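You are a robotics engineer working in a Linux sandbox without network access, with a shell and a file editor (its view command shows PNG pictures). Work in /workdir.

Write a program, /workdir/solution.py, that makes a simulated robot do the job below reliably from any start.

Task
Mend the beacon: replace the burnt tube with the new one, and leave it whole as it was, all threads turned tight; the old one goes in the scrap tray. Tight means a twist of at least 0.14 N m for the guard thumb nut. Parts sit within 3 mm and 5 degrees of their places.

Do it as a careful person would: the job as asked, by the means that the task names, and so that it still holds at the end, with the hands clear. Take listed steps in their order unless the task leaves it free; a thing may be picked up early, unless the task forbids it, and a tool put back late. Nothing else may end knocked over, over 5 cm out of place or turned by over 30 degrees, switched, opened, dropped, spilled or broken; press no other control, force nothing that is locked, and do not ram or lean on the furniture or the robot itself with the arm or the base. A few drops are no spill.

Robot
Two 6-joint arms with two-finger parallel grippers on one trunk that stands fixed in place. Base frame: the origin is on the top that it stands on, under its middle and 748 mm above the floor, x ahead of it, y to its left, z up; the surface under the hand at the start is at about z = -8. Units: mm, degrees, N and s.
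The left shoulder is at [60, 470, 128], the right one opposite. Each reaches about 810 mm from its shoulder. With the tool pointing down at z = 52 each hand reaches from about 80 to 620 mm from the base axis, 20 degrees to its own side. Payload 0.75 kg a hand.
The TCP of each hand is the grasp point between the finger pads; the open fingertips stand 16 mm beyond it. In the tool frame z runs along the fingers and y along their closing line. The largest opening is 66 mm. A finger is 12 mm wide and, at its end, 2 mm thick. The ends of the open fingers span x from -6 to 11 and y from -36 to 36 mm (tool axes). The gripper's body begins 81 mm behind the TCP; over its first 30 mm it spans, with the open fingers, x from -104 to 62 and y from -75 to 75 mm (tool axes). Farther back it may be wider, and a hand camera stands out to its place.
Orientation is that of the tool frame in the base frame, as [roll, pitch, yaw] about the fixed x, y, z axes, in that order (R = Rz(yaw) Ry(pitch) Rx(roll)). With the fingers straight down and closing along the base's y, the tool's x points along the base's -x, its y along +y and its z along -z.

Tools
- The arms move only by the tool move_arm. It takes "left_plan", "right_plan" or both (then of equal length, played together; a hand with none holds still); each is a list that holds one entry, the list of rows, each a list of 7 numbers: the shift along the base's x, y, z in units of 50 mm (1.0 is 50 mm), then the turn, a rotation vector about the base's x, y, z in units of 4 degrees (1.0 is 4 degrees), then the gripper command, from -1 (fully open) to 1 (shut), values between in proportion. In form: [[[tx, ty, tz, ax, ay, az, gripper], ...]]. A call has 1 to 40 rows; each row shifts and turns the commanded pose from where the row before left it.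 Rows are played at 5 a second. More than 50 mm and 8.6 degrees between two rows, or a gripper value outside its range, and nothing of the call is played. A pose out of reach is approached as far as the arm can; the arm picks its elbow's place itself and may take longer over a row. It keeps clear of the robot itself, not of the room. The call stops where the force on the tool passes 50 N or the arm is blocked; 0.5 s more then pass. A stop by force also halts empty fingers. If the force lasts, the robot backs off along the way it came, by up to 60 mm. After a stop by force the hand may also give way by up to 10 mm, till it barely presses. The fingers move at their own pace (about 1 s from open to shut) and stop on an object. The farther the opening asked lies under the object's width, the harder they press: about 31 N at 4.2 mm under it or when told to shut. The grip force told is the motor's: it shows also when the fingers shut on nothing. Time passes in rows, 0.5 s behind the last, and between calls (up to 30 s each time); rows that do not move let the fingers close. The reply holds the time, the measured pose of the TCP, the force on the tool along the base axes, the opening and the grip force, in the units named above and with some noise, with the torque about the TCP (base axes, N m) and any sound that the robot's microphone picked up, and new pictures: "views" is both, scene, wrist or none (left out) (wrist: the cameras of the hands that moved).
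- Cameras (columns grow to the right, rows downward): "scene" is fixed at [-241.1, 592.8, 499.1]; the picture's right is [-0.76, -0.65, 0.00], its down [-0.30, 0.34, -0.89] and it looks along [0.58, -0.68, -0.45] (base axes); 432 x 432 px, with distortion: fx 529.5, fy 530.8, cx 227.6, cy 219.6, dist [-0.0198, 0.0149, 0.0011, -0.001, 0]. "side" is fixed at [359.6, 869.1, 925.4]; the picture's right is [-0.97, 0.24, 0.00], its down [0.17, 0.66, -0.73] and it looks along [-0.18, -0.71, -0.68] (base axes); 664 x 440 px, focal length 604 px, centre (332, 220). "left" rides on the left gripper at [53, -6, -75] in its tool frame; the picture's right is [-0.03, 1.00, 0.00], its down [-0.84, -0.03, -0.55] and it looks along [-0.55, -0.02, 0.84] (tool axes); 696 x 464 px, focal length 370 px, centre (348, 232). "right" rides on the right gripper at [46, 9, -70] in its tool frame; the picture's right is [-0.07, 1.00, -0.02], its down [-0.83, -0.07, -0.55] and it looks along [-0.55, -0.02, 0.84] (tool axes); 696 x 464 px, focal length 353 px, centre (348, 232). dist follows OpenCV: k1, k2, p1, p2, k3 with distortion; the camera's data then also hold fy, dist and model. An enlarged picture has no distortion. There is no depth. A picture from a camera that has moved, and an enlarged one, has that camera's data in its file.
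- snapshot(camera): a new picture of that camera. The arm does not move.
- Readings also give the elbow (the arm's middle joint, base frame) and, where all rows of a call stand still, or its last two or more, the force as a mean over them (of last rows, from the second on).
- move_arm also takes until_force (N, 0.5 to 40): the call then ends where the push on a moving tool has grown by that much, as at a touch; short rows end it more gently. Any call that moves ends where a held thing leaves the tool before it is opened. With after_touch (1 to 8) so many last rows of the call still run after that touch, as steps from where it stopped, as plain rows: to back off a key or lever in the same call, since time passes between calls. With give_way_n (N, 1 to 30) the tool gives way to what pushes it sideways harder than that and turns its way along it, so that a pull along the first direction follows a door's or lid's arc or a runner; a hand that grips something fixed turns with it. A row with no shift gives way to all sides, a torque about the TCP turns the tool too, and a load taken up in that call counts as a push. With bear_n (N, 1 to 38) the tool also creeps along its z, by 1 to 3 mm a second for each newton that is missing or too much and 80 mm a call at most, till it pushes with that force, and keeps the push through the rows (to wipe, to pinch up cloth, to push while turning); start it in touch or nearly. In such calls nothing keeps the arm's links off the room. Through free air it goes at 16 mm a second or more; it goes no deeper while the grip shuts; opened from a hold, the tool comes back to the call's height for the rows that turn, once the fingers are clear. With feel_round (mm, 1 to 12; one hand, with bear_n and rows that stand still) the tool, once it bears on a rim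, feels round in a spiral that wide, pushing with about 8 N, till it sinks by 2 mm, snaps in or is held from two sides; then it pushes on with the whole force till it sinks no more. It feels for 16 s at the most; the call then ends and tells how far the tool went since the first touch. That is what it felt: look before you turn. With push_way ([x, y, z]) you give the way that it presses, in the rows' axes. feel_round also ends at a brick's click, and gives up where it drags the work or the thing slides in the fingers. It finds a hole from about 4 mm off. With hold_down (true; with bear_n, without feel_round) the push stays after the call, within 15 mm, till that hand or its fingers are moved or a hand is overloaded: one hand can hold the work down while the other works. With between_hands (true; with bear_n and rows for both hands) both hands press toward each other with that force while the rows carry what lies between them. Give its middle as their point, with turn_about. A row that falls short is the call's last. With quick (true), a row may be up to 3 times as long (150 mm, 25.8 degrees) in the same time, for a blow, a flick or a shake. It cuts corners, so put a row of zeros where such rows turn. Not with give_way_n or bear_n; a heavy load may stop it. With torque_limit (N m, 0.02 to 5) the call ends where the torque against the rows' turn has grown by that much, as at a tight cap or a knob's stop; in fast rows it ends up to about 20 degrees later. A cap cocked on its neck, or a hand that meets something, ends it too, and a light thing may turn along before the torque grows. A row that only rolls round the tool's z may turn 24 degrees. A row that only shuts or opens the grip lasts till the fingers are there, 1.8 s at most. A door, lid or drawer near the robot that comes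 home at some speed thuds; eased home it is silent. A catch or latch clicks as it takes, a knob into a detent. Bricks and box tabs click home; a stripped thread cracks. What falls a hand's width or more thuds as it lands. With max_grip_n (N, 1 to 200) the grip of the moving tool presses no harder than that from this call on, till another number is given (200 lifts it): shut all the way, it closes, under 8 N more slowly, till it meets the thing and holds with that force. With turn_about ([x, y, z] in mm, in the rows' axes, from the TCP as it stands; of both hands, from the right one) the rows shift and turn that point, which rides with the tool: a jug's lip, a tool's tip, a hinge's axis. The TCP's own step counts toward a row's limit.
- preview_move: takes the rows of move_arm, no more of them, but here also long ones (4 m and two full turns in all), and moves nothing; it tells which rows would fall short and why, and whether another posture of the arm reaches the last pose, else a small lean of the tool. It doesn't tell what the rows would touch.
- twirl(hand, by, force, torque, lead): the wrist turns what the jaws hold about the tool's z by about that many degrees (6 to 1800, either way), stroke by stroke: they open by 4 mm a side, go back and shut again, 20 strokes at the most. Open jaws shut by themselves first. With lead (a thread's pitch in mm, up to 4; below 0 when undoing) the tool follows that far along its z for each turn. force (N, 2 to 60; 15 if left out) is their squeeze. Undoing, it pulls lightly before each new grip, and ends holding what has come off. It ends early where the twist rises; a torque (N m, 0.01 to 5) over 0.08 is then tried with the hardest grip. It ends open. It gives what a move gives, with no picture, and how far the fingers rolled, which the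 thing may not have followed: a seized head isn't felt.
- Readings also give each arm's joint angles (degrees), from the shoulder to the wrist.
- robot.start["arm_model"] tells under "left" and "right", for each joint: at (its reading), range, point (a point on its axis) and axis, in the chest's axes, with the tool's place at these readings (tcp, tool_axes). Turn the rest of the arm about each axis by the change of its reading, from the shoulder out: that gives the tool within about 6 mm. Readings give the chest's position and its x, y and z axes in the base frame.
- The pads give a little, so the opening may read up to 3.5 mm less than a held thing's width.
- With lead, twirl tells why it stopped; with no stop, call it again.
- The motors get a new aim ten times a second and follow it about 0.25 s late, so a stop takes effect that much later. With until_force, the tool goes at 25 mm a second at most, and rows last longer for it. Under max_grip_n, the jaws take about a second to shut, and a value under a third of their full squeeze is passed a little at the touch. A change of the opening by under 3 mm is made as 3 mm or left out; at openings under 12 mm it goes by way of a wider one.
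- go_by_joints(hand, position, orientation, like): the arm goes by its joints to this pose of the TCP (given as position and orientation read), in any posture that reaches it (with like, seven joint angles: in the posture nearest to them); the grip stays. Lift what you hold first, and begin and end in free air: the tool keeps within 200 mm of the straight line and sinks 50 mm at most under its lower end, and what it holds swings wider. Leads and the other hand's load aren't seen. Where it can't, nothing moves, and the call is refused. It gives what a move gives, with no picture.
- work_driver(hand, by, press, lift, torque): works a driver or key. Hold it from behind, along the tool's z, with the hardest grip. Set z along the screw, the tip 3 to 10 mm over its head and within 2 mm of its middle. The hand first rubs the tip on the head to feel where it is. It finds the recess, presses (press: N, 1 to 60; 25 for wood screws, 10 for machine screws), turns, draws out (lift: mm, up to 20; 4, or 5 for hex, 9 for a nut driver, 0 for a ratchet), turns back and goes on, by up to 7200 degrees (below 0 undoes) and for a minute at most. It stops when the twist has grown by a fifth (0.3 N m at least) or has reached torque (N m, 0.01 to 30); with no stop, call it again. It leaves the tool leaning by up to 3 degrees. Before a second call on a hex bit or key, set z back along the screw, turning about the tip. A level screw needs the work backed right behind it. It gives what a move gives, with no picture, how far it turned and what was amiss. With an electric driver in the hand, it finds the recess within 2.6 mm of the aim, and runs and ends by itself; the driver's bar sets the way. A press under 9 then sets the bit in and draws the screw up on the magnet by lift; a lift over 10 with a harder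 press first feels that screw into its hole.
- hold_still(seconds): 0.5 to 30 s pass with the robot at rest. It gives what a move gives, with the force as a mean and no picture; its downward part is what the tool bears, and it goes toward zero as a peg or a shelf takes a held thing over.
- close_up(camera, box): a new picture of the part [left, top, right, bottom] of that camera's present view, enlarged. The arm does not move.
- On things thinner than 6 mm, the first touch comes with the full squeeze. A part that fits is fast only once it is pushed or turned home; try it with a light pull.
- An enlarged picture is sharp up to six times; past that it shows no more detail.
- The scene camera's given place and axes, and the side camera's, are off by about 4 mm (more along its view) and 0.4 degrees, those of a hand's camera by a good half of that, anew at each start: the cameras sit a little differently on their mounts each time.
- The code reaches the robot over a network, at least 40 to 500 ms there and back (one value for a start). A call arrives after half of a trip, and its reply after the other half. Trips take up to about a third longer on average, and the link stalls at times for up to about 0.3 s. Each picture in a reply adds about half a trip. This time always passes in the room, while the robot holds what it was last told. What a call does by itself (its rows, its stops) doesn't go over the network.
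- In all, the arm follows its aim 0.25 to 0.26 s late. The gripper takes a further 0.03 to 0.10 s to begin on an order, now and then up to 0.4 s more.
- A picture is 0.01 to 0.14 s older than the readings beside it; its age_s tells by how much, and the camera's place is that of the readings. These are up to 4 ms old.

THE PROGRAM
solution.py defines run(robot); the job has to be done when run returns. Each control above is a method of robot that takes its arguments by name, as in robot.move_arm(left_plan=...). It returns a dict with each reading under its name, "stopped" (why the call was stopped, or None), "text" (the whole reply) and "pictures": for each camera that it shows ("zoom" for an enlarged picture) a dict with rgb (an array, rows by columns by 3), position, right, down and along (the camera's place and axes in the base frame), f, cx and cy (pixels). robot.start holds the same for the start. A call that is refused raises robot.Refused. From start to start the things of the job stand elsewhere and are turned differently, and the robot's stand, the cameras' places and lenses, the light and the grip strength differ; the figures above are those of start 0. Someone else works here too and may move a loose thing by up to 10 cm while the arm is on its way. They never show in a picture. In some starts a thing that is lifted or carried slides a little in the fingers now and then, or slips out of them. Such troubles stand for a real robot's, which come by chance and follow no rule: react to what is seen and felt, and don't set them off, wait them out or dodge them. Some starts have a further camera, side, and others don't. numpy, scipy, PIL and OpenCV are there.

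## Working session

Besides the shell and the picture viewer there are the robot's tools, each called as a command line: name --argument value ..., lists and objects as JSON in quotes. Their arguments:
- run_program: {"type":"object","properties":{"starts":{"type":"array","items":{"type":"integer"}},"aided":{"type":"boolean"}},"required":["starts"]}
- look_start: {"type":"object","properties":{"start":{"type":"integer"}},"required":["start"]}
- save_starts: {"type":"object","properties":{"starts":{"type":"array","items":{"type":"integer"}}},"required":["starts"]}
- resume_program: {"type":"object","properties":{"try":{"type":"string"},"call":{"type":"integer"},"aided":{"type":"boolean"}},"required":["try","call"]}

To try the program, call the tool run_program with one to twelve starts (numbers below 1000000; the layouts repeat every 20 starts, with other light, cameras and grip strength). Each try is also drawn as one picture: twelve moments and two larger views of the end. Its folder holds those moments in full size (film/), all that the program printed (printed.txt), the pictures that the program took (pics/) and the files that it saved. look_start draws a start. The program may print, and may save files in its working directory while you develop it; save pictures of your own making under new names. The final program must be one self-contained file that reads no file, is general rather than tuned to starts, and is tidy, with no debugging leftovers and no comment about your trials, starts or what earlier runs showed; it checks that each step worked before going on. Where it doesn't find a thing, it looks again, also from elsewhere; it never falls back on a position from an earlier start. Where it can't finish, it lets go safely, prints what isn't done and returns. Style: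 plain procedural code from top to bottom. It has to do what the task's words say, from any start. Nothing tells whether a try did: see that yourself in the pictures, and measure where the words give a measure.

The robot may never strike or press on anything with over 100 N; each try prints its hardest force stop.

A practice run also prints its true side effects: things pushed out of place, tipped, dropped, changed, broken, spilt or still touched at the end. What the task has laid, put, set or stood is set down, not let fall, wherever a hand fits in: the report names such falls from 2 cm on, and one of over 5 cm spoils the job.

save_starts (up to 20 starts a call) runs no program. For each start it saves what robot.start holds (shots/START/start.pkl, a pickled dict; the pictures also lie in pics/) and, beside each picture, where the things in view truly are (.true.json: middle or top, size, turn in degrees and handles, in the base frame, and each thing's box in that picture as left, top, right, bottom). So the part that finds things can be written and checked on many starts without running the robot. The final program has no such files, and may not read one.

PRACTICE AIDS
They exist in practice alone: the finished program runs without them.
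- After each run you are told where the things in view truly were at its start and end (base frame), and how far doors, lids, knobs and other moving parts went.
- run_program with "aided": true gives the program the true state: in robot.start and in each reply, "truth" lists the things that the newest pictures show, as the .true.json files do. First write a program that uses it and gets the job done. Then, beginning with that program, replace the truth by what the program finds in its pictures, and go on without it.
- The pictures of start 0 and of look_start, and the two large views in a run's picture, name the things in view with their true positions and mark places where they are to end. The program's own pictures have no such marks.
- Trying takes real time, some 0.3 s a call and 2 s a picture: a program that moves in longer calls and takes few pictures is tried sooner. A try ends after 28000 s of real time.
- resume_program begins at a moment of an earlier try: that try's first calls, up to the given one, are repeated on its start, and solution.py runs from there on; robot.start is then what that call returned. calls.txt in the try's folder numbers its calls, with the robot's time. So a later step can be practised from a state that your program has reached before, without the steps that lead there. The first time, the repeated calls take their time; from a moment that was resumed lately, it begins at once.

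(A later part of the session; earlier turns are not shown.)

```bash
cd /workdir && cat src/p5* src/p6*
```

```text
# ------------------------------------------------------------ holding parts

# For each part: the fingertips' height on it, its width there, the squeeze.
GRIPS = {"guard": (79.5, 22.7, 25), "dome": (46, 54.3, 15), "lens": (36, 46.3, 15),
         "ring": (4, 40.3, 15), "nut": (6, 20.7, 20), "tube": (7, 23.7, 20)}


def holds(hand, kind):
    return -4.5 < opening(hand) - GRIPS[kind][1] * S["size"] < 2.5


def gap_for(kind):
    return min(66, GRIPS[kind][1] * S["size"] + (9 if kind == "nut" else 14))


def carried(hand):
    """The thing in a hand, where it is now."""
    (p, R), t = pose(hand), S["held"][hand]
    return dict(t, p=p + R @ t["p"], R=R @ t["R"])


def note_hold(hand, t, hand_pose=None):
    p, R = hand_pose or pose(hand)
    S["held"][hand] = dict(t, p=R.T @ (t["p"] - p), R=R.T @ t["R"])


def begin_hold(hand, name, t, hand_pose=None):
    """The fingers have taken a round thing and brought its axis into the plane between them."""
    S["things"].pop(name, None)
    note_hold(hand, dict(t, name=name), hand_pose)
    t = S["held"][hand]
    axis, waist = t["R"][:, 2], UP * (GRIPS[t["kind"]][0] + 5)
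    gripped = to_world(t, waist) * [1, 0, 1]
    t["R"] = turn(np.degrees(np.cross(axis, unit(axis * [1, 0, 1])))) @ t["R"]
    t["p"] = t["p"] + gripped - to_world(t, waist)


def watch_hold(hand):
    """Break off if the fingers have lost their part, and note where that was."""
    if hand in S["held"] and opening(hand) < 0.6 * GRIPS[S["held"][hand]["kind"]][1]:
        t = carried(hand)
        del S["held"][hand]
        S["things"][t["name"]] = resting(t["kind"], t["p"])[0][0]
        raise Slipped


def measure_hold(hand, view, keyed=False):
    """See how the part lies in the fingers now; keyed: also where its stripe is."""
    t = carried(hand)
    swivel = 3 * (t["kind"] == "guard")
    seen = fit([view], t, [2, 2, 2, 0.5, 0.5, swivel])
    if seen["match"] < 0.8:
        waist, R = to_world(t, UP * (GRIPS[t["kind"]][0] + 5)), pose(hand)[1]
        tips = [turn(R[:, 1] * angle) for angle in range(-12, 13, 4)]
        guesses = [dict(t, p=waist + tip @ (t["p"] - waist), R=tip @ t["R"]) for tip in tips]
        slid = search(view, guesses, [5, 5, 6], [2, 2, 2, 2, 2, swivel], [view["fingers"]], 8)
        seen = slid if slid["match"] > seen["match"] + 0.15 else seen
    if seen["match"] > 0.35:
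        note_hold(hand, keyed and by_stripe(view, seen) or seen)


def pose_to_put(hand, goal):
    """The hand's pose that brings what it holds to a goal."""
    R = goal["R"] @ S["held"][hand]["R"].T
    return goal["p"] - R @ S["held"][hand]["p"], R


def pose_to_take(t):
    """The hand's pose on an upright part, with the camera on the part's -y side."""
    R = t["R"] @ down(-90)
    return to_world(t, UP * GRIPS[t["kind"]][0]) - R @ TIP, R


def travel(hand, p, R):
    """Go to a pose, no higher than it takes to clear all that is on the way."""
    heights = ndimage.maximum_filter(height_map(), 5) + table_height()
    points = np.vstack([hand_points(0, np.eye(3), opening(hand)), TIP])
    if hand in S["held"]:
        points = np.vstack([points, body(S["held"][hand])])
    start, start_R = pose(hand)
    level = min(start[2], p[2])
    for at, q in zip(np.linspace(start, p, 25), np.linspace(joints(hand), joints_for(hand, p, R), 25)):
        there = at + points @ chain(hand, q)[1].T
        needed = at[2] + (heights[tuple(cells(there).T)] - there[:, 2]).max() + 10
        level = max(level, min(needed, table_height() + 240))
    stages = [(np.r_[start[:2], level], start_R)] * int(level > start[2] + 3)
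    stages += [(np.r_[p[:2], level], R)] * int(level > p[2] + 3) + [(p, R)]
    step = 12 if crowding(S["fixed"], p, R, opening(hand)) > 10 else 30
    for stage in stages:
        stopped = move(hand, *stage, step)
        if "left the tool" in stopped:
            stopped = move(hand, *stage, step)
        if collided(stopped):
            raise RuntimeError("an arm met something on its way")
        mend_aim(hand, lead_of(hand))


def go_home(hand):
    if norm(pose(hand)[0] - HOME[hand]) > 30:
        travel(hand, HOME[hand], down(180))


def take_turn(hand, width):
    """Clear the table's middle for one hand, and open it."""
    go_home("right" if hand == "left" else "left")
    if S["width"][hand] != width:
        grip(hand, width)


def close_on(hand, name, t, p, R):
    """Go down to a thing and grip it; tell whether the fingers have it."""
    above = (pose(hand)[0] - p) @ UP
    settle(hand, p + UP * above, R, 2, 3)
    lower(hand, p + UP * 8, R, 12)
    short = lower(hand, p, R)
    if short < 5:
        settle(hand, p + UP * short, R, 1.2, 3)
        grip(hand, 0, GRIPS[t["kind"]][2])
        if holds(hand, t["kind"]):
            begin_hold(hand, name, t)
            return True
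    let_go(hand, t)
    return False


def let_go(hand, t):
    """Open the fingers round a thing and rise clear of it."""
    S["held"].pop(hand, None)
    ease(hand)
    grip(hand, gap_for(t["kind"]))
    p, R = pose(hand)
    move(hand, p + UP * 12, R, 6)
    move(hand, np.r_[p[:2], body(t)[:, 2].max() + 45], R)


def parking_place(hand):
    """A clear place for the part in a hand, near the beacon and out of the hands' way."""
    heights, kind = height_map(), S["held"][hand]["kind"]
    top = body(thing(kind, np.zeros(3), np.eye(3)))[:, 2].max()
    by_tube = norm(GRID - S["things"].get("new tube", S["base"])["p"]) < 0.7 * top
    room = distance_from((heights > 0) | (GRID[..., 0] < 20) | (S["ceiling"] < top + 15) | by_tube)
    spare = room - GRIPS[kind][1] / 2 - 30 * (kind == "guard")
    cost = norm(GRID - S["base"]["p"]) - 4 * np.minimum(spare, 35) + 1e4 * (spare < 12)
    cost += 0.5 * abs(norm((GRID - SHOULDER[hand])[..., :2]) - 370)
    best = (np.inf, None)
    for i in np.argsort(cost[::3, ::3], axis=None)[:250]:
        place, spent = GRID[::3, ::3].reshape(-1, 3)[i] + UP * table_height(), cost[::3, ::3].flat[i]
        for yaw in (0, 30, -30, 60, -60, 90, -90) if spent < best[0] else ():
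            t = thing(kind, place, yawed(heading(carried(hand)["R"][:, 0]) + yaw))
            p, R = pose_to_put(hand, t)
            trouble = hardship(hand, heights, p, R, gap_for(kind)) + strain(hand, p + UP * 70, R)
            trouble += max(0, 15 - room[tuple(cells(body(t)).T)].min())
            best = min(best, (spent + 50 * trouble + 0.3 * abs(yaw), t), key=lambda pair: pair[0])
    return best[1]


def set_down(hand, goal):
    """Stand what the hand holds on the table."""
    p, R = pose_to_put(hand, goal)
    travel(hand, p + UP * 22, R)
    measure_hold(hand, look(hand))
    p, R = pose_to_put(hand, goal)
    lower(hand, p + UP * 6, R, 8)
    lower(hand, p - UP * 2, R, 2.5)
    t = carried(hand)
    S["things"][t["name"]] = dict(goal, p=np.r_[t["p"][:2], goal["p"][2]])
    let_go(hand, t)


# ------------------------------------------------------------ finding things

# How a part can rest on the table: its tilt and the height of its origin.
RESTS = {"tube": ((103, 20.1), (0, 11.3), (37, 12))}
LEAST_MATCH = 0.55


def set_fitted(parts):
    S["fitted"] = parts
    S["base"] = S["things"]["base"] = dict(S["base"], shape=assembly(parts))


def follow_base(view, others=(), span=15):
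    """Bring the base's place up to date; tell whether the view shows it."""
    others = [*others, *map(carried, S["held"])]
    sigma = [3, 3, 0.7 if view["hand"] == S["main"] else 3, 0, 0, 3]
    guess = dict(S["base"], p=np.r_[S["base"]["p"][:2], S["level"]])
    t = fit([view], guess, sigma, others)
    if t["match"] < 0.7:
        turns = 6 * np.arange(-(span // 9), span // 9 + 1)
        elsewhere = search(view, spun(guess, turns), [span, span, 0], sigma, others)
        t = elsewhere if elsewhere["match"] > t["match"] + 0.1 else t
    block, rest = dict(t, shape=([BLOCK], [])), dict(t, shape=(t["shape"][0][1:], []))
    rim = fit([view], block, [1, 1, 3, 0, 0, 1], [rest, *others], (5, 3, 2, 2))
    seen = t["match"] > 0.5 or t["match"] > 0.3 and t["match"] + rim["match"] > 1.05
    if seen:
        S["base"] = S["things"]["base"] = t
    return seen


def outlooks(hand, target, distance):
    """Poses that show a target, the easiest first."""
    heights, home = height_map(), heading(SHOULDER[hand] - target)
    found = []
    for yaw in (0, 60, -60, 120, -120):
        turns = [leaning(lean, home) @ down(home + yaw) for lean in (0, 15, -15, 30, 45)]
        poses = [(facing(target, R, distance + more), R) for more in (0, 50) for R in turns]
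        costs = [strain(hand, p, R) + crowding(heights, p - UP * 10, R, 66) for p, R in poses]
        found.append((min(costs), poses[np.argmin(costs)]))
    found.sort(key=lambda pair: pair[0])
    return [outlook for cost, outlook in found if cost < found[0][0] + 3]


def find_base(hand):
    for outlook in outlooks(hand, S["base"]["p"], 340):
        travel(hand, *outlook)
        if follow_base(look(hand), span=120):
            return
    raise RuntimeError("the beacon's base was not found")


def approach_base(hand, p, R, top=0):
    """See where the beacon is now and hover clear above it, over a pose on it; give the view."""
    before = S["base"]
    hanging = pose(hand)[0][2] - body(carried(hand))[:, 2].min() if hand in S["held"] else 16
    over = np.r_[p[:2], max(body(before)[:, 2].max(), top) + hanging + 16]
    sideways, _, ahead = (np.r_[p[:2], before["p"][2]] - over) @ R - CAMERA
    for _ in range(3):
        heights, (at, facing_R) = height_map(), along_with(before, S["base"], over, R)
        places = [at + facing_R[:, 0] * max(0, sideways + 0.36 * ahead) * share for share in (1, 0.5, 0)]
        travel(hand, min(places, key=lambda place: hardship(hand, heights, place, facing_R)), facing_R)
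        view = look(hand)
        if follow_base(view):
            move(hand, *along_with(before, S["base"], over, R), 20)
            return view
        find_base(hand)
    raise RuntimeError("the beacon's base was not found")


def sight_on_beacon(hand, kind, x, grasp):
    """The part as it is seen in its seat or caught above it, or None."""
    take_turn(hand, gap_for(kind))
    view = approach_base(hand, *grasp(seated(kind, x)), body(seated(kind, x))[:, 2].max())
    t = seated(kind, x)
    sigma = [1.5, 1.5, 1.5, 1, 1, 2 * (kind == "guard")]
    for height in [0, 3, 6] if kind == "nut" else [0]:
        seen = fit([view], raised(t, height), sigma)
        if seen["match"] > LEAST_MATCH + 0.05:
            return seen
    guesses = [raised(t, height) for height in np.arange(0, CATCHES[kind][0][0] + 3, 3)]
    seen = search(view, guesses, [6, 6, 0], [2, 2, 3, 3, 3, sigma[5]])
    return seen if seen["match"] > LEAST_MATCH - 0.05 else None


def resting(kind, place, over=0):
    """For each way in which a part can rest on the table, or at a height over it: guesses of it round a place."""
    ways = []
    for angle, height in RESTS.get(kind, ((0, 0),)):
        t = thing(kind, np.r_[place[:2], table_height() + (over + height) * S["size"]], turn([0, angle, 0]))
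        guesses = spun(t, range(0, 360, 15) if angle else range(0, 180, 10) if kind == "guard" else [0])
        ways.append([dict(u, p=u["p"] - (body(u).mean(0) - u["p"]) * [0.7, 0.7, 0]) for u in guesses])
    return ways


def search_rests(view, kind, place, span, over=0):
    """The best fit of a part that rests in any way near a place."""
    return best_match(search(view, guesses, [span, span, 0], sigma_for(guesses[0]))
                      for guesses in resting(kind, place, over))


def sigma_for(t):
    return [4, 4, 1.5, 3, 3, 8] if tilt(t["R"]) > 5 else [4, 4, 1.5, 0.3, 0.3, 8 * (t["kind"] == "guard")]


def table_round(view, place, radius):
    """The share of a circle that shows the bare table."""
    return sample(bare_table(view), project(view, place + hoop(radius, 0))).mean()


def sight_tube(views):
    """The new tube: a small white thing on the bare table. Or None."""
    found = []
    for view in views:
        table, light = bare_table(view), view["image"].mean(-1)
        white = plain(view) & (light > 0.9 * (light * table).sum() / (table.sum() + 1))
        for blob in blobs(ndimage.binary_opening(white, iterations=2), 60):
            place = at_height(view, blob.mean(0), table_height() + 18)
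            pixel = norm(place - view["C"]) / view["f"]
            alone = table_round(view, place, 45)
            if len(blob) * pixel ** 2 < 3500 and alone > 0.45 and pixel < 2:
                t = search_rests(view, "tube", place, 20)
                found.append(dict(t, merit=t["match"] * shown(view, t) * alone ** 0.5))
    return max(found, default=None,
               key=lambda t: sum(u["merit"] ** 4 for u in found if norm(u["p"] - t["p"]) < 20) + t["merit"])


def sight_tray(views, near=None):
    """The rectangle that covers the most red and the least bare table; "match" tells how well."""
    red, clear = np.zeros((2,) + GRID.shape[:2], np.float32)
    for view in views:
        pixels = project(view, GRID + UP * (table_height() + 22))
        red += in_view(view, pixels) * sample(redness(view), pixels)
        clear += in_view(view, pixels) * sample(bare_table(view), pixels)
    evidence = (red - clear) / np.maximum(red + clear, 1)
    allowed = GRID[..., 0] > 0 if near is None else norm(GRID - near) < 200
    offsets, trays = GRID[:41, :41] - GRID[20, 20], []
    for yaw in range(0, 180, 10):
        inside = np.float32((abs(offsets @ yawed(yaw)) <= [72, 56, 1]).all(-1))
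        score = allowed * cv2.filter2D(evidence, -1, cv2.blur(inside, (3, 3)), borderType=cv2.BORDER_CONSTANT)
        place = GRID.reshape(-1, 3)[score.argmax()] + UP * table_height()
        trays.append(dict(thing("tray", place, yawed(yaw)), size=1, match=score.max() / inside.sum()))
    return best_match(trays)


def see(view, t):
    """The thing as the view shows it near its last place, or None."""
    others = [u for u in S["things"].values() if norm(u["p"] - t["p"]) > 40]
    turns = (0, -15, 15) if sigma_for(t)[5] else (0,)
    seen = search(view, spun(t, turns), [15, 15, 0], sigma_for(t), others)
    return seen if seen["match"] > LEAST_MATCH else None


def scour(view, name, radius):
    """The likeliest sighting of a loose part within a radius of its last place, or None."""
    t, found = S["things"][name], []
    parts = [u for key, u in S["things"].items() if key not in (name, "base", "tray")]
    open_table = distance_from(S["fixed"] == 0) < 12
    steps = 60 * np.arange(-round(radius / 60), round(radius / 60) + 1)
    for place in t["p"] + box(steps, steps, (0,)):
        on_base = (abs(to_local(S["base"], place)[:2]) < [110, 80]).all()
        if norm(place - t["p"]) < radius + 30 and norm(place - view["C"]) < 520 and in_view(view, project(view, place)):
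            for over in (0, BASE_HEIGHT)[:1 + on_base]:
                u = search_rests(view, t["kind"], place, 32, over)
                free = ((abs(to_local(S["base"], u["p"])[:2]) < [80, 50]).all() if over
                        else open_table[tuple(cells(u["p"]))]
                        and table_round(view, u["p"], GRIPS[t["kind"]][1] / 2 + 22) > 0.3)
                if free and u["match"] > LEAST_MATCH and all(norm(u["p"] - v["p"]) > 17 for v in parts):
                    found.append(u)
    return max(found, default=None, key=lambda u: u["match"] * shown(view, u) ** 0.5)


def look_closely(hand, name):
    t = S["things"][name]
    travel(hand, *outlooks(hand, body(t).mean(0), 200)[0])
    view = look(hand)
    seen = best_match([see(view, t), scour(view, name, 0)])
    return seen if seen and seen["match"] > LEAST_MATCH + 0.1 * (t["kind"] == "tube") else None


def find(hand, name):
    """Look for a loose part where it was, then round there, then all over the table."""
    last = S["things"][name]
    take_turn(hand, 66)
    seen = look_closely(hand, name)
    for outlook in outlooks(hand, last["p"], 330)[:3] + [None]:
        if seen:
            break
        travel(hand, *outlook or (HOME[hand], down(180)))
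        views = [look(hand)] if outlook else survey()
        hints = filter(None, [scour(view, name, 150 if outlook else 600) for view in views])
        for hint in sorted(hints, key=lambda t: -t["match"])[:5]:
            S["things"][name] = hint
            seen = seen or look_closely(hand, name)
        S["things"][name] = last
    if not seen:
        raise RuntimeError(f"the {name} was not found")
    S["things"][name] = seen
    return seen


# ------------------------------------------------ taking off and putting on

# The heights over its seat at which a part can catch on its way down, and at which it is past that.
CATCHES = {"guard": [(68, 50), (16.7, 0)], "dome": [(60, 45), (3.9, 0)], "lens": [(50, 40), (18, 0)],
           "ring": [(47, 38), (16, 0)], "nut": [(14.5, 6.6)], "tube": [(11.3, 7)]}


def take(hand, name, grasp):
    """Pick up a standing part, turning the hand about it if that gives more room; tell whether that worked."""
    t, heights = S["things"][name], height_map(but=[name])
    take_turn(hand, gap_for(t["kind"]))

    def effort(yaw):
        p, R = grasp(*spun(t, [yaw]))
        return hardship(hand, heights, p, R, gap_for(t["kind"])) + abs(yaw) / 30

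    yaw = min(range(-180, 180, 15), key=effort)
    p, R = grasp(*spun(t, [yaw]))
    travel(hand, np.r_[p[:2], body(t)[:, 2].max() + 36], R)
    seen = see(look(hand), t)
    if not seen:
        return False
    turned, = spun(seen, [yaw])
    if not close_on(hand, name, seen if t["kind"] in ("tube", "guard") else turned, *grasp(turned)):
        return False
    rise(hand, 25, 10)
    return True


def lift_off(hand, name, t):
    """Grip a part on the beacon and lift it clear; tell whether that worked."""
    p, R = pose_to_take(dict(t, R=S["base"]["R"]))
    if not close_on(hand, name, t, p, R):
        return False
    set_fitted([part for part in S["fitted"] if part[0] != name])
    lower(hand, p + UP * 20, R, 7, UP)
    lower(hand, p + UP * (CATCHES[name][0][0] + 12) * S["size"], R, 20, UP)
    return True


def take_off(hand, name, x=0, grasp=pose_to_take, loosen=lift_off):
    """Take a part off the beacon and park it; if it falls on the way, pick it up again."""
    kind = name.split()[-1]
    for _ in range(6):
        try:
            t = sight_on_beacon(hand, kind, x, grasp)
            if not t and name in S["things"]:
                set_fitted([part for part in S["fitted"] if part != (kind, x)])
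                find(hand, name)
                taken = take(hand, name, grasp)
            else:
                taken = loosen(hand, name, t or seated(kind, x))
            if taken:
                set_down(hand, parking_place(hand))
                S["things"][name] = see(look(hand), S["things"][name]) or find(hand, name)
                return
        except Slipped:
            grip(hand, gap_for(kind))
            rise(hand, 30)
    raise RuntimeError(f"the {name} did not come off")


def line_up(hand, kind, height, x, aside):
    """Bring a part down to just over a height above its seat; give the pose that seats it."""
    p, R = pose_to_put(hand, seated(kind, x))
    move(hand, p + UP * (height + (28 if kind == "nut" else 10)), R, 15)  # a nut would hide its stud
    view = look(hand)
    measure_hold(hand, view, kind == "tube")
    follow_base(view, span=6)
    p, R = pose_to_put(hand, seated(kind, x))
    p = p + aside
    for attempt in range(8):  # joints at rest move in jerks, so a miss is mended by coming down anew
        move(hand, *by_wrist(hand, p + UP * (height + 10), R), 12)
        lower(hand, p + UP * (height + 2.5), R, 2.5)
        askew = turn_vector(R @ pose(hand)[1].T) * [0.3, 0.3, 1 if kind == "guard" else 0.1]
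        if max(norm(miss(hand, p, R)[:2]), norm(askew)) < 0.55 + 0.05 * attempt + 0.8 * (height > 30):
            break
    return p, R


def sink(hand, p, R, height):
    """Lower a part to a height above its seat; tell whether it is then seen to be about there."""
    if lower(hand, p + UP * (height - 2), R, 2.5) > 5 and S["held"][hand]["kind"] == "nut":
        play(hand, [row(hand)] * 2, bear_n=3, feel_round=4, push_way=[0, 0, -1])
        mend_aim(hand, S["play"][hand].mean(0))
    measure_hold(hand, look(hand))
    t = carried(hand)
    return t["p"][2] < seated(t["kind"])["p"][2] + height + 2.2 and norm(miss(hand, p, R)[:2]) < 8


def seat(hand, kind, x):
    """Lower the part in the hand onto the beacon, past all that it could catch on."""
    approach_base(hand, *pose_to_put(hand, seated(kind, x)))
    S["heard"] = ""
    for catch, past in np.array(CATCHES[kind]) * S["size"]:
        for aside in [0, 0, *hoop(1, 0, count=4), *hoop(2, 0, count=6)]:
            if sink(hand, *line_up(hand, kind, catch, x, aside), past):
                break
            ease(hand)
            rise(hand, 10, 7)
        else:
            return False
    if kind == "tube":
        push_home(hand)
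    return True


def put_on(hand, name, x=0, grasp=pose_to_take):
    """Fetch a part and set it in its seat, until it is seen to sit there."""
    kind = name.split()[-1]
    known = kind != "tube"
    for _ in range(7):
        if not known and kind == "tube":
            ready_tube()
        elif not known:
            find(hand, name)
        known = False
        try:
            if not take(hand, name, grasp):
                continue
            if not seat(hand, kind, x):
                set_down(hand, standing_place(hand) if kind == "tube" else parking_place(hand))
                continue
            S["things"][name] = carried(hand)
            let_go(hand, S["things"][name])
        except Slipped:
            rise(hand, 30)
        set_fitted(S["fitted"] + [(kind, x)])
        t = sight_on_beacon(hand, kind, x, grasp)
        if t:
            S["things"][name], known = t, True
            off = t["p"] - seated(kind, x)["p"]
            if norm(off[:2]) < 3 and off[2] < (9 if kind == "nut" else 2.8) and tilt(t["R"]) < 5:
                del S["things"][name]
                return
        set_fitted(S["fitted"][:-1])
    raise RuntimeError(f"the {name} could not be put in its seat")


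# -------------------------------------------------------------- thumb nuts

STROKE = 40  # as far as the fingers can turn beside the guard
THREAD = 5.2  # how far a nut rises from tight to free
NUTS = {"first nut": STUDS[0], "second nut": STUDS[1]}


def nut_pose(nut):
    """The hand's pose on a nut, leaning a little away from the guard."""
    outward = heading(nut["R"][:, 0] * S["stud"])
    R = leaning(4.5, outward) @ down(outward + S["camera side"])
    return to_world(nut, UP * (GRIPS["nut"][0] + 4)) - R @ [0.3, 0, 12], R


def choose_stance(x):
    """Choose the hand for the nut at x, and whether its camera is to be outside or over the guard."""
    heights, efforts = height_map(but=["base"]), {}
    for side in (0, 180):
        S.update({"stud": x, "camera side": side})
        p, R = nut_pose(seated("nut", x))
        poses = [(p + UP * 50, R), (p, R @ yawed(25)), (p, R @ yawed(-25))]
        for hand in HANDS:
            wound = max(0, abs(joints_for(hand, p, R)[5]) + 25 - JOINT_HIGH[5])
            efforts[hand, side] = 3 * (hand != S["main"]) + side / 45 + wound + sum(
                hardship(hand, heights, *pair, 30) for pair in poses)
    hand, S["camera side"] = min(efforts, key=efforts.get)
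    return hand


def sight_nut(hand):
    """See where the nut is on its stud now. The base's place follows it."""
    view, base = look(hand), S["base"]
    nut = search(view, [dict(S["nut"], R=base["R"])], [12, 12, 0], [3, 3, 1.5, 0, 0, 0])
    if nut["match"] < 0.45:
        raise Slipped
    stud = np.array([S["stud"], 0, 0])
    block = dict(base, p=np.r_[nut["p"][:2], base["p"][2]], shape=([solid(BLOCK["points"] - stud)], []))
    cage = dict(base, shape=([lathe([(39, 0), (39, 75)])], []))
    block = search(view, spun(block, range(-12, 13, 3)), [0, 0, 0], [0.7, 0.7, 0.7, 0, 0, 3], [nut, cage])
    R = block["R"] if block["match"] > 0.4 else base["R"]
    S["base"] = S["things"]["base"] = dict(base, p=np.r_[nut["p"][:2], base["p"][2]] - R @ stud * S["size"], R=R)
    S["nut"] = dict(nut, R=R)


def reach_nut(hand, nut):
    """Bring the fingers down from over the guard to either side of a nut, and feel its width."""
    take_turn(hand, gap_for("nut"))
    S["nut"] = dict(nut, R=S["base"]["R"])
    p, R = nut_pose(S["nut"])
    move(hand, p + UP * 60 + unit((p - S["base"]["p"]) * [1, 1, 0]) * 8, R)
    settle(hand, p + UP * 20, R, 2, 3)
    sight_nut(hand)
    if lower(hand, *nut_pose(S["nut"]), 7) > 3:
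        raise Slipped
    grip(hand, 0)
    if not holds(hand, "nut"):
        raise Slipped
    S["light grip"] = opening(hand) - 0.6
    grip(hand, gap_for("nut"))


def centre_on_nut(hand, roll):
    """Centre the open fingers on the nut, rolled."""
    take_turn(hand, gap_for("nut"))
    sight_nut(hand)
    p, R = nut_pose(S["nut"])
    settle(hand, p, R @ yawed(roll), 1.2, 3)
    ease(hand)


def strokes(hand, way, count):
    """Quick strokes, so lightly gripped that the fingers slip before they would turn the base."""
    half = S["aim"][hand][1][:, 2] * way * STROKE / 2
    there = [row(hand, rotation=half * share, width=S["light grip"]) for share in (1, 1, 0)]
    back = [row(hand, rotation=-half * share) for share in (1, 1, 0)]
    stopped = play(hand, (there + back) * count, max_grip_n=200, quick=True, torque_limit=0.1)
    if stopped:
        centre_on_nut(hand, -way * STROKE / 2)
    return stopped


def spin(hand, way):
    """Turn the nut on (way 1) or off (way -1) until it gets no farther; give how far it has come in all."""
    heights, rounds, stopped = S["nut heights"], 0, ""
    centre_on_nut(hand, -way * STROKE / 2)  # heights compare well only when seen from one side
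    for _ in range(20):
        centre_on_nut(hand, -way * STROKE / 2)
        heights.append(S["nut"]["p"][2])
        gone = way * (heights[0] - heights[-1])
        span = 1 if gone > THREAD - 0.8 else 2
        if "torque" in stopped or rounds >= span and way * (heights[-1 - span] - heights[-1]) < 0.4 * span:
            break
        stopped = strokes(hand, way, 6) or strokes(hand, way, 6)
        rounds = 0 if stopped else rounds + 1
    return gone


def wrench(hand, way, torque=0.6):
    """One slow stroke, bearing down so that the base stays put; tell whether the torque was reached."""
    centre_on_nut(hand, -way * STROKE / 2)
    grip(hand, 0)
    press(hand, *pose(hand), -UP * 11)
    stopped = play(hand, [row(hand, rotation=S["aim"][hand][1][:, 2] * way * STROKE / 16)] * 16, torque_limit=torque)
    if not stopped:
        ease(hand)
    grip(hand, gap_for("nut"))
    return "torque" in stopped


def base_stayed(view, rise):
    """Tell that the base has not come up with the nut."""
    base, held, x = S["base"], [carried(view["hand"])], S["stud"]
    tipped = base["R"] @ turn([0, -np.sign(x) * np.degrees(rise / 140), 0])
    lifted = dict(base, p=base["p"] + UP * rise * 80 / 140, R=tipped)
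    return search(view, spun(base, (-4, 0, 4)), [6, 6, 0], [3, 3, 0.3, 0, 0, 3], held)["match"] > max(
        0.35, search(view, [lifted], [6, 6, 0], [3, 3, 0.3, 0.3, 0.3, 3], held)["match"])


def lift_nut(hand, name):
    """Try with a light pull whether the nut comes off."""
    for way, count in ((1, 1), (-1, 2)):  # a turn back frees a nut that binds at the thread's end
        centre_on_nut(hand, -way * STROKE / 2)
        strokes(hand, way, count)
    centre_on_nut(hand, 0)
    grip(hand, 0, GRIPS["nut"][2])
    begin_hold(hand, name, S["nut"])
    p, R = pose(hand)
    if lower(hand, p + UP * 16, R, 4, UP) < 2 and base_stayed(look(hand), 16):
        return True
    lower(hand, p, R)
    ease(hand)
    del S["held"][hand]
    return False


def turn_off(hand, name, nut):
    """Unscrew a nut until it rises no more and lift it off; tell whether that worked."""
    reach_nut(hand, nut)
    set_fitted([part for part in S["fitted"] if part != ("nut", S["stud"])])
    risen = 0
    for attempt in range(6):
        if risen < 2.2:
            wrench(hand, -1)
        risen = spin(hand, -1)
        if risen < 2.2 and attempt < 2:
            S["light grip"] -= 0.4
        elif lift_nut(hand, name):
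            return True
    let_go(hand, S["nut"])
    return False


def turn_tight(hand, nut):
    """Run a nut down its thread and tighten it; tell whether it is down and tight."""
    reach_nut(hand, nut)
    for _ in range(6):
        run_down = spin(hand, 1) > THREAD - 1.7
        stiff = any(wrench(hand, 1, torque) for torque in (0.24, 0.24, 0.17))
        tight = run_down and stiff and wrench(hand, 1, 0.17)
        if tight:
            break
        if stiff and not run_down:  # it is cocked
            wrench(hand, -1)
            wrench(hand, -1)
        S["light grip"] -= 0.4
    let_go(hand, S["nut"])
    return tight


def unscrew(name):
    S["nut heights"] = []
    take_off(choose_stance(NUTS[name]), name, NUTS[name], nut_pose, turn_off)


def screw_on(name):
    x = NUTS[name]
    for _ in range(4):
        hand = choose_stance(x)
        if name in S["things"]:
            put_on(hand, name, x, nut_pose)
            S["nut heights"] = []
        nut = sight_on_beacon(hand, "nut", x, nut_pose)
        try:
            if not nut:
                set_fitted(S["fitted"][:-1])
                S["things"][name] = resting("nut", seated("nut", x)["p"])[0][0]
            elif turn_tight(hand, nut):
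                return
        except Slipped:
            let_go(hand, S["nut"])
    raise RuntimeError(f"the {name} could not be turned tight")
```

```bash
cd /workdir && cat src/p7* src/p8*
```

```text
# --------------------------------------------------------------- the tubes

def side_grip(t, skew, camera, sideways=0):
    """The hand's pose on a tube that is not upright. skew: between the fingers and its axis."""
    coil = heading(t["R"][:, 2])
    R = turn(t["R"][:, 2] * sideways) @ leaning(tilt(t["R"]) - skew, coil) @ down(coil + camera)
    along = 12 + 0.2 * max(0, skew - 77 + 8 * (camera == 0))
    return to_world(t, UP * along) - R @ (TIP - [0, 0, 3.5]), R


def side_grips(name, hands):
    """Ways to take a tube that is not upright, the best first: cost, hand, pose."""
    t, heights, ways = S["things"][name], height_map(but=[name]), []
    for skew in (45, 55, 70, 80, 90) if tilt(t["R"]) > 60 else (0, 17, 35):
        for camera in (180, 0):
            for sideways in (0, 20, -20):
                p, R = side_grip(t, skew, camera, sideways)
                for hand in hands:
                    cost = hardship(hand, heights, p, R, gap_for("tube")) + strain(hand, p + UP * 50, R)
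                    cost += 1.5 * (skew > (55 if camera else 45)) + abs(tilt(t["R"]) - skew) / 100 + abs(sideways) / 40
                    ways.append((cost + 0.3 * (camera == 0) + 0.3 * (hand != S["main"]), hand, p, R))
    return sorted(ways, key=lambda way: way[0])


def pick_up_tube(name, hands):
    """Lift a tube that is not upright; give the hand that has it, or None."""
    t = S["things"][name]
    _, hand, p, R = side_grips(name, hands)[0]
    take_turn(hand, gap_for("tube"))
    travel(hand, p + UP * 45, R)
    view = look(hand)
    seen = see(view, t) or fit([view], t, sigma_for(t))
    if seen["match"] < 0.35 or not close_on(hand, name, seen, p + seen["p"] - t["p"], R):
        return None
    rise(hand, 25, 10)
    measure_hold(hand, look(hand))
    return hand


def standing_place(hand):
    """Where and how the hand can stand the tube that it holds, or else lay it ready for that."""
    heights = height_map()
    room = distance_from((heights > 0) | (GRID[..., 0] < 20) | (S["ceiling"] < 80))
    cost = 0.3 * norm(GRID - S["base"]["p"]) - 4 * np.minimum(room, 70) + 1e4 * (room < 35)
    for arm in {hand, S["main"]}:
        cost += 0.5 * abs(norm((GRID - SHOULDER[arm])[..., :2]) - 370)
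    back = -S["held"][hand]["R"][2]  # towards the wrist, in the tube's frame
    best = (np.inf, None)
    for angle, height in RESTS["tube"][1::-1]:
        for i in np.argsort(cost[::4, ::4], axis=None)[:100] if angle or back[2] > 0.45 else ():
            place = GRID[::4, ::4].reshape(-1, 3)[i] + UP * (table_height() + height * S["size"])
            spent = cost[::4, ::4].flat[i] + 50 * strain(S["main"], place + UP * 90, down(180)) + angle
            for towards in range(0, 360, 20) if spent < best[0] else ():
                t = thing("tube", place, leaning(-angle, towards) @ yawed(towards - heading(back)))
                uses = [(hand, *pose_to_put(hand, t))] + [(S["main"], *side_grip(t, 55, 180))] * (angle > 0)
                trouble = sum(strain(arm, p, R) + strain(arm, p + UP * 60, R) for arm, p, R in uses)
                if spent + 50 * trouble < best[0]:
                    trouble += sum(crowding(heights, p, R, gap_for("tube")) for _, p, R in uses)
                    swing = abs(joints_for(*uses[0]) - joints(hand))[3:].sum()
                    best = min(best, (spent + 50 * trouble + 0.1 * swing, t), key=lambda pair: pair[0])
    return best[1]


def stand_tube():
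    """Stand the new tube on its pins."""
    for _ in range(10):
        upright = tilt(S["things"]["new tube"]["R"]) < 10
        t = find(S["main"] if upright else side_grips("new tube", HANDS)[0][1], "new tube")
        if tilt(t["R"]) < 10:
            return t
        try:
            hand = pick_up_tube("new tube", HANDS)
            if hand:
                set_down(hand, standing_place(hand))
        except Slipped:
            continue
    raise RuntimeError("the new tube could not be stood up")


def ready_tube():
    """Have the new tube stand, and look at it from all sides until its stripe shows."""
    hand = S["main"]
    for offset in (0, 20, -20):
        t = stand_tube()
        for yaw in heading(SHOULDER[hand] - t["p"]) + offset + np.array([0, 70, 140, -70, -140]):
            R = down(yaw)
            places = [t["p"] + UP * 115 + R[:, 0] * out for out in (75, 45, 15)]
            travel(hand, min(places, key=lambda p: hardship(hand, height_map(), p, R)), R)
            view = look(hand)
            seen = see(view, t)
            if seen and by_stripe(view, seen):
                S["things"]["new tube"] = by_stripe(view, seen)
                return
    raise RuntimeError("the new tube's stripe was not found")


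def pulling_pose(hand, towards):
    """The left hand astride the burnt tube or the right one on it, leaning towards a heading."""
    if hand == "left":
        R = down(towards + 180, -50)
        return S["base"]["p"] + yawed(towards)[:, 0] * 8 + UP * 3 - R @ [-1.7, 0, 16], R
    R = down(towards + 180, -42)
    return to_world(S["base"], UP * 11.5) - R @ (TIP - [0, 0, 3.5]), R


def plan_pull():
    """The headings towards which the two hands lean, nearly opposite to one another."""
    heights, costs = height_map(but=["base"]), {}
    for hand in HANDS:
        for towards in range(-180, 180, 5):
            p, R = pulling_pose(hand, towards)
            q = joints_for(hand, p, R)
            off_axis = abs(wrap(2 * (towards - heading(S["base"]["R"][:, 0])))) / 2
            away = p + UP * 45 + yawed(towards)[:, 0] * (45 if hand == "right" else 10)
            costs[hand, towards] = (hardship(hand, heights, p, R, 56) + hardship(hand, heights, away, R, 56)
                                    + 6 * abs(np.sin(np.radians(q[3:5])).prod())
                                    + 15 * (hand == "left" and 26 < off_axis < 68))  # a finger would meet a stud
    pairs = [(a, wrap(a + apart)) for a in range(-180, 180, 5) for apart in range(155, 206, 5)]
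    best = min(pairs, key=lambda ab: costs["left", ab[0]] + costs["right", ab[1]] - abs(wrap(ab[0] - ab[1])) / 15)
    return dict(zip(HANDS, best))


def keep_clear(p, R, width):
    """Keep tall things from being parked where a hand will be."""
    points = hand_points(p, R, width)
    ceiling = np.full(GRID.shape[:2], 999.0)
    np.minimum.at(ceiling, tuple(cells(points).T), points[:, 2] - table_height())
    S["ceiling"] = np.minimum(S["ceiling"], ndimage.minimum_filter(ceiling, 9))


def bear_on_base(towards):
    """Hold the base down with the left hand."""
    take_turn("left", 62 * S["size"])
    approach_base("left", *pulling_pose("left", towards))
    p, R = pulling_pose("left", towards)
    settle("left", p + UP * 25, R, 2, 3)
    follow_base(look("left"))
    p, R = pulling_pose("left", towards)
    lower("left", p - UP * 3, R)
    for force in (9, 18, 26):
        press("left", p + UP * miss("left", p, R)[2], R, -UP * force)
    return pose("left")


def grip_burnt_tube(towards):
    p, R = pulling_pose("right", towards)
    grip("right", gap_for("tube"))
    travel("right", p - R[:, 2] * 60 + UP * 45, R)
    for distance in (45, 18):
        settle("right", p - R[:, 2] * distance, R, 2, 3)
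        follow_base(look("right"), [fingers(*pose("left"), opening("left"))])
        p, R = pulling_pose("right", towards)
    lower("right", p, R, 5, R[:, 2])
    grip("right", 0)
    return pose("right")


def pull_tube():
    """One hand holds the base down while the other pulls the burnt tube ever harder; tell whether it came."""
    towards = plan_pull()
    touch = bear_on_base(towards["left"])
    hold = grip_burnt_tube(towards["right"])
    back = yawed(towards["right"])[:, 0]
    S["heard"] = ""
    for force in range(4, 42, 3):
        stopped = press("right", *hold, (UP + 0.2 * back) * force)
        free = miss("right", *hold)[2] - miss("left", *touch)[2] > 16
        if free or stopped:
            break
    ease("right")
    out = "pop" in S["heard"] or free and holds("right", "tube")
    if out:
        set_fitted([])
    else:
        grip("right", gap_for("tube"))
    move("right", hold[0] + UP * (60 if out else 45) + back * 45, hold[1])
    ease("left")
    move("left", touch[0] + UP * 70 - back * 15, touch[1])
    go_home("left")
    if out:
        begin_hold("right", "burnt tube", seated("tube"), hold)
    return out


def scrap_tube():
    """Pull the burnt tube and lay it in the tray, until the tray's floor shows it."""
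    if not any(pull_tube() for _ in range(3)):
        raise RuntimeError("the burnt tube could not be pulled")
    for _ in range(5):
        try:
            if "right" not in S["held"]:
                find("right", "burnt tube")
                if not pick_up_tube("burnt tube", ["right"]):
                    continue
            measure_hold("right", find_tray("right")[-1])
            set_down("right", place_in_tray("right"))
        except Slipped:
            rise("right", 30)
        take_turn("right", 66)
        if tray_filled(find_tray("right")):
            S["things"].pop("burnt tube", None)
            return
    raise RuntimeError("the burnt tube is not in the tray")


def find_tray(hand):
    """Look at the tray, past either side of what the hand holds, until most of it has shown; give the views."""
    last, views = S["things"]["tray"]["p"], []
    offsets = [(-50, 0, 0), (-50, 140, 0), (-50, -140, 0), (-170, 140, 0), (70, -140, 0)]
    for offset in offsets[hand in S["held"]:]:
        travel(hand, *outlooks(hand, last + yawed(heading(SHOULDER[hand] - last)) @ offset, 330)[0])
        views.append(look(hand))
        tray = sight_tray(views, last)
        if tray["match"] > 0.8:
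            break
    if tray["match"] < 0.45:
        raise RuntimeError("the scrap tray was not found")
    S["things"]["tray"] = tray
    return views


def tray_filled(views):
    """Tell whether something lies on the tray's floor."""
    floor, red = to_world(S["things"]["tray"], box(range(-50, 51, 4), range(-34, 35, 4), (16,))), []
    for view in views:
        pixels = project(view, floor[~hidden(view["fingers"], floor, view["C"], 2)])
        red += list(sample(redness(view), pixels[in_view(view, pixels)]))
    return sum(red) < 0.95 * len(red)


def place_in_tray(hand):
    """How the hand can rest the tube that it holds on the tray's floor."""
    heights, back = height_map(but=["tray"]), -S["held"][hand]["R"][2]
    angle, height = min(RESTS["tube"], key=lambda rest: abs(rest[0] - np.degrees(np.arccos(back[2]))))
    places = []
    for towards in range(0, 360, 15):
        place = S["things"]["tray"]["p"] + yawed(towards) @ [15, 0, height * S["size"] + 4]
        places.append(thing("tube", place, leaning(-angle, towards) @ yawed(towards - heading(back))))

    def effort(t):
        p, R = pose_to_put(hand, t)
        swing = abs(joints_for(hand, p, R) - joints(hand))[3:].sum()
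        return hardship(hand, heights, p, R, 40) + strain(hand, p + UP * 60, R) + swing / 200

    return min(places, key=effort)


def by_stripe(view, t):
    """The tube, turned so that its -y is at its red stripe; None if the view does not show that."""
    outward = hoop(1, 0, count=120)
    points = to_world(t, 11.84 * outward + UP * np.array([8, 11, 14])[:, None, None])
    pixels = project(view, points)
    visible = outward @ unit(to_local(t, view["C"]) * [1, 1, 0]) > 0.45
    visible &= in_view(view, pixels[1]) & ~hidden(view["fingers"], points[1], view["C"], 0.7)
    if visible.sum() < 12:
        return None
    red = sample(hues(view), pixels)[:, visible, 0].mean(0)
    red = np.maximum(red - np.median(red) - 0.25, 0)
    if red.sum() < 0.6:
        return None
    return dict(t, R=t["R"] @ yawed(heading(red @ outward[visible]) + 90))


def push_home(hand):
    """Push the tube into its socket until it snaps in; if it binds, let it right itself and grip it anew."""
    for _ in range(3):
        grip(hand, 0)
        for force in range(8, 41, 4):
            snapped = "snap" in S["heard"]
            p, R = pose_to_put(hand, seated("tube"))
            if press(hand, p + UP * miss(hand, p, R)[2], R, -UP * force) or snapped:
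                break
        ease(hand)
        measure_hold(hand, look(hand))
        t = dict(seated("tube"), p=carried(hand)["p"])
        if "snap" in S["heard"] or t["p"][2] < S["base"]["p"][2] + 1:
            return
        del S["held"][hand]
        grip(hand, gap_for("tube"))
        settle(hand, *pose_to_take(t))
        begin_hold(hand, "new tube", t)
    let_go(hand, t)
    raise RuntimeError("the new tube did not snap into its socket")


# ----------------------------------------------------------------- the job

COVERS = ("ring", "lens", "dome", "guard")


def look_round():
    views = take_bearings()
    tube, tray = sight_tube(views), sight_tray(views)
    if not tube or tray["match"] < 0.45:
        views += survey(60)
        tube, tray = sight_tube(views), sight_tray(views)
    if not tube or tray["match"] < 0.2:
        raise RuntimeError("the new tube or the scrap tray was not found")
    S["things"].update({"new tube": tube, "tray": tray})
    carve(views)
    for hand, towards in plan_pull().items():
        keep_clear(*pulling_pose(hand, towards), 56)


def uncover(name):
    take_off(S["main"], name)


def refit(name):
    put_on(S["main"], name)


def job():
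    steps = [("find the parts", look_round), ("stand the new tube ready", stand_tube)]
    steps += [(f"take off the {name}", unscrew, name) for name in NUTS]
    steps += [(f"take off the {name}", uncover, name) for name in COVERS[::-1]]
    steps += [("put the burnt tube in the tray", scrap_tube)]
    steps += [(f"put on the {name}", refit, name) for name in ("new tube", *COVERS)]
    steps += [(f"turn the {name} tight", screw_on, name) for name in NUTS]
    return steps


def withdraw():
    """Set down whatever is still held and take both hands away."""
    for hand in sorted(HANDS, key=lambda hand: hand not in S["held"]) if "fixed" in S else ():
        try:
            if hand in S["held"]:
                set_down(hand, standing_place(hand) if S["held"][hand]["kind"] == "tube" else parking_place(hand))
            go_home(hand)
        except (RuntimeError, Slipped, S["robot"].Refused):
            print(f"The {hand} hand could not be put away.")


def work(steps):
    for i, (_, step, *arguments) in enumerate(steps):
        try:
            step(*arguments)
        except (RuntimeError, S["robot"].Refused) as trouble:
            print(f"Stopped: {trouble}. Not done: " + "; ".join(left[0] for left in steps[i:]))
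            break
    withdraw()


def run(robot):
    S.clear()
    S.update({"robot": robot, "now": robot.start, "size": 1.0, "things": {}, "held": {}, "heard": "",
              "table hue": {}, "ceiling": np.full(GRID.shape[:2], 999.0),
              "errors": {hand: np.zeros(15) for hand in HANDS},
              "play": dict.fromkeys(HANDS, PLAY), "width": dict.fromkeys(HANDS, 66),
              "fitted": [(kind, 0) for kind in ("tube", *COVERS)] + [("nut", x) for x in STUDS]})
    S["aim"] = {hand: (read_pose(hand)[0] + UP * 6, down(180)) for hand in HANDS}
    work(job())
```

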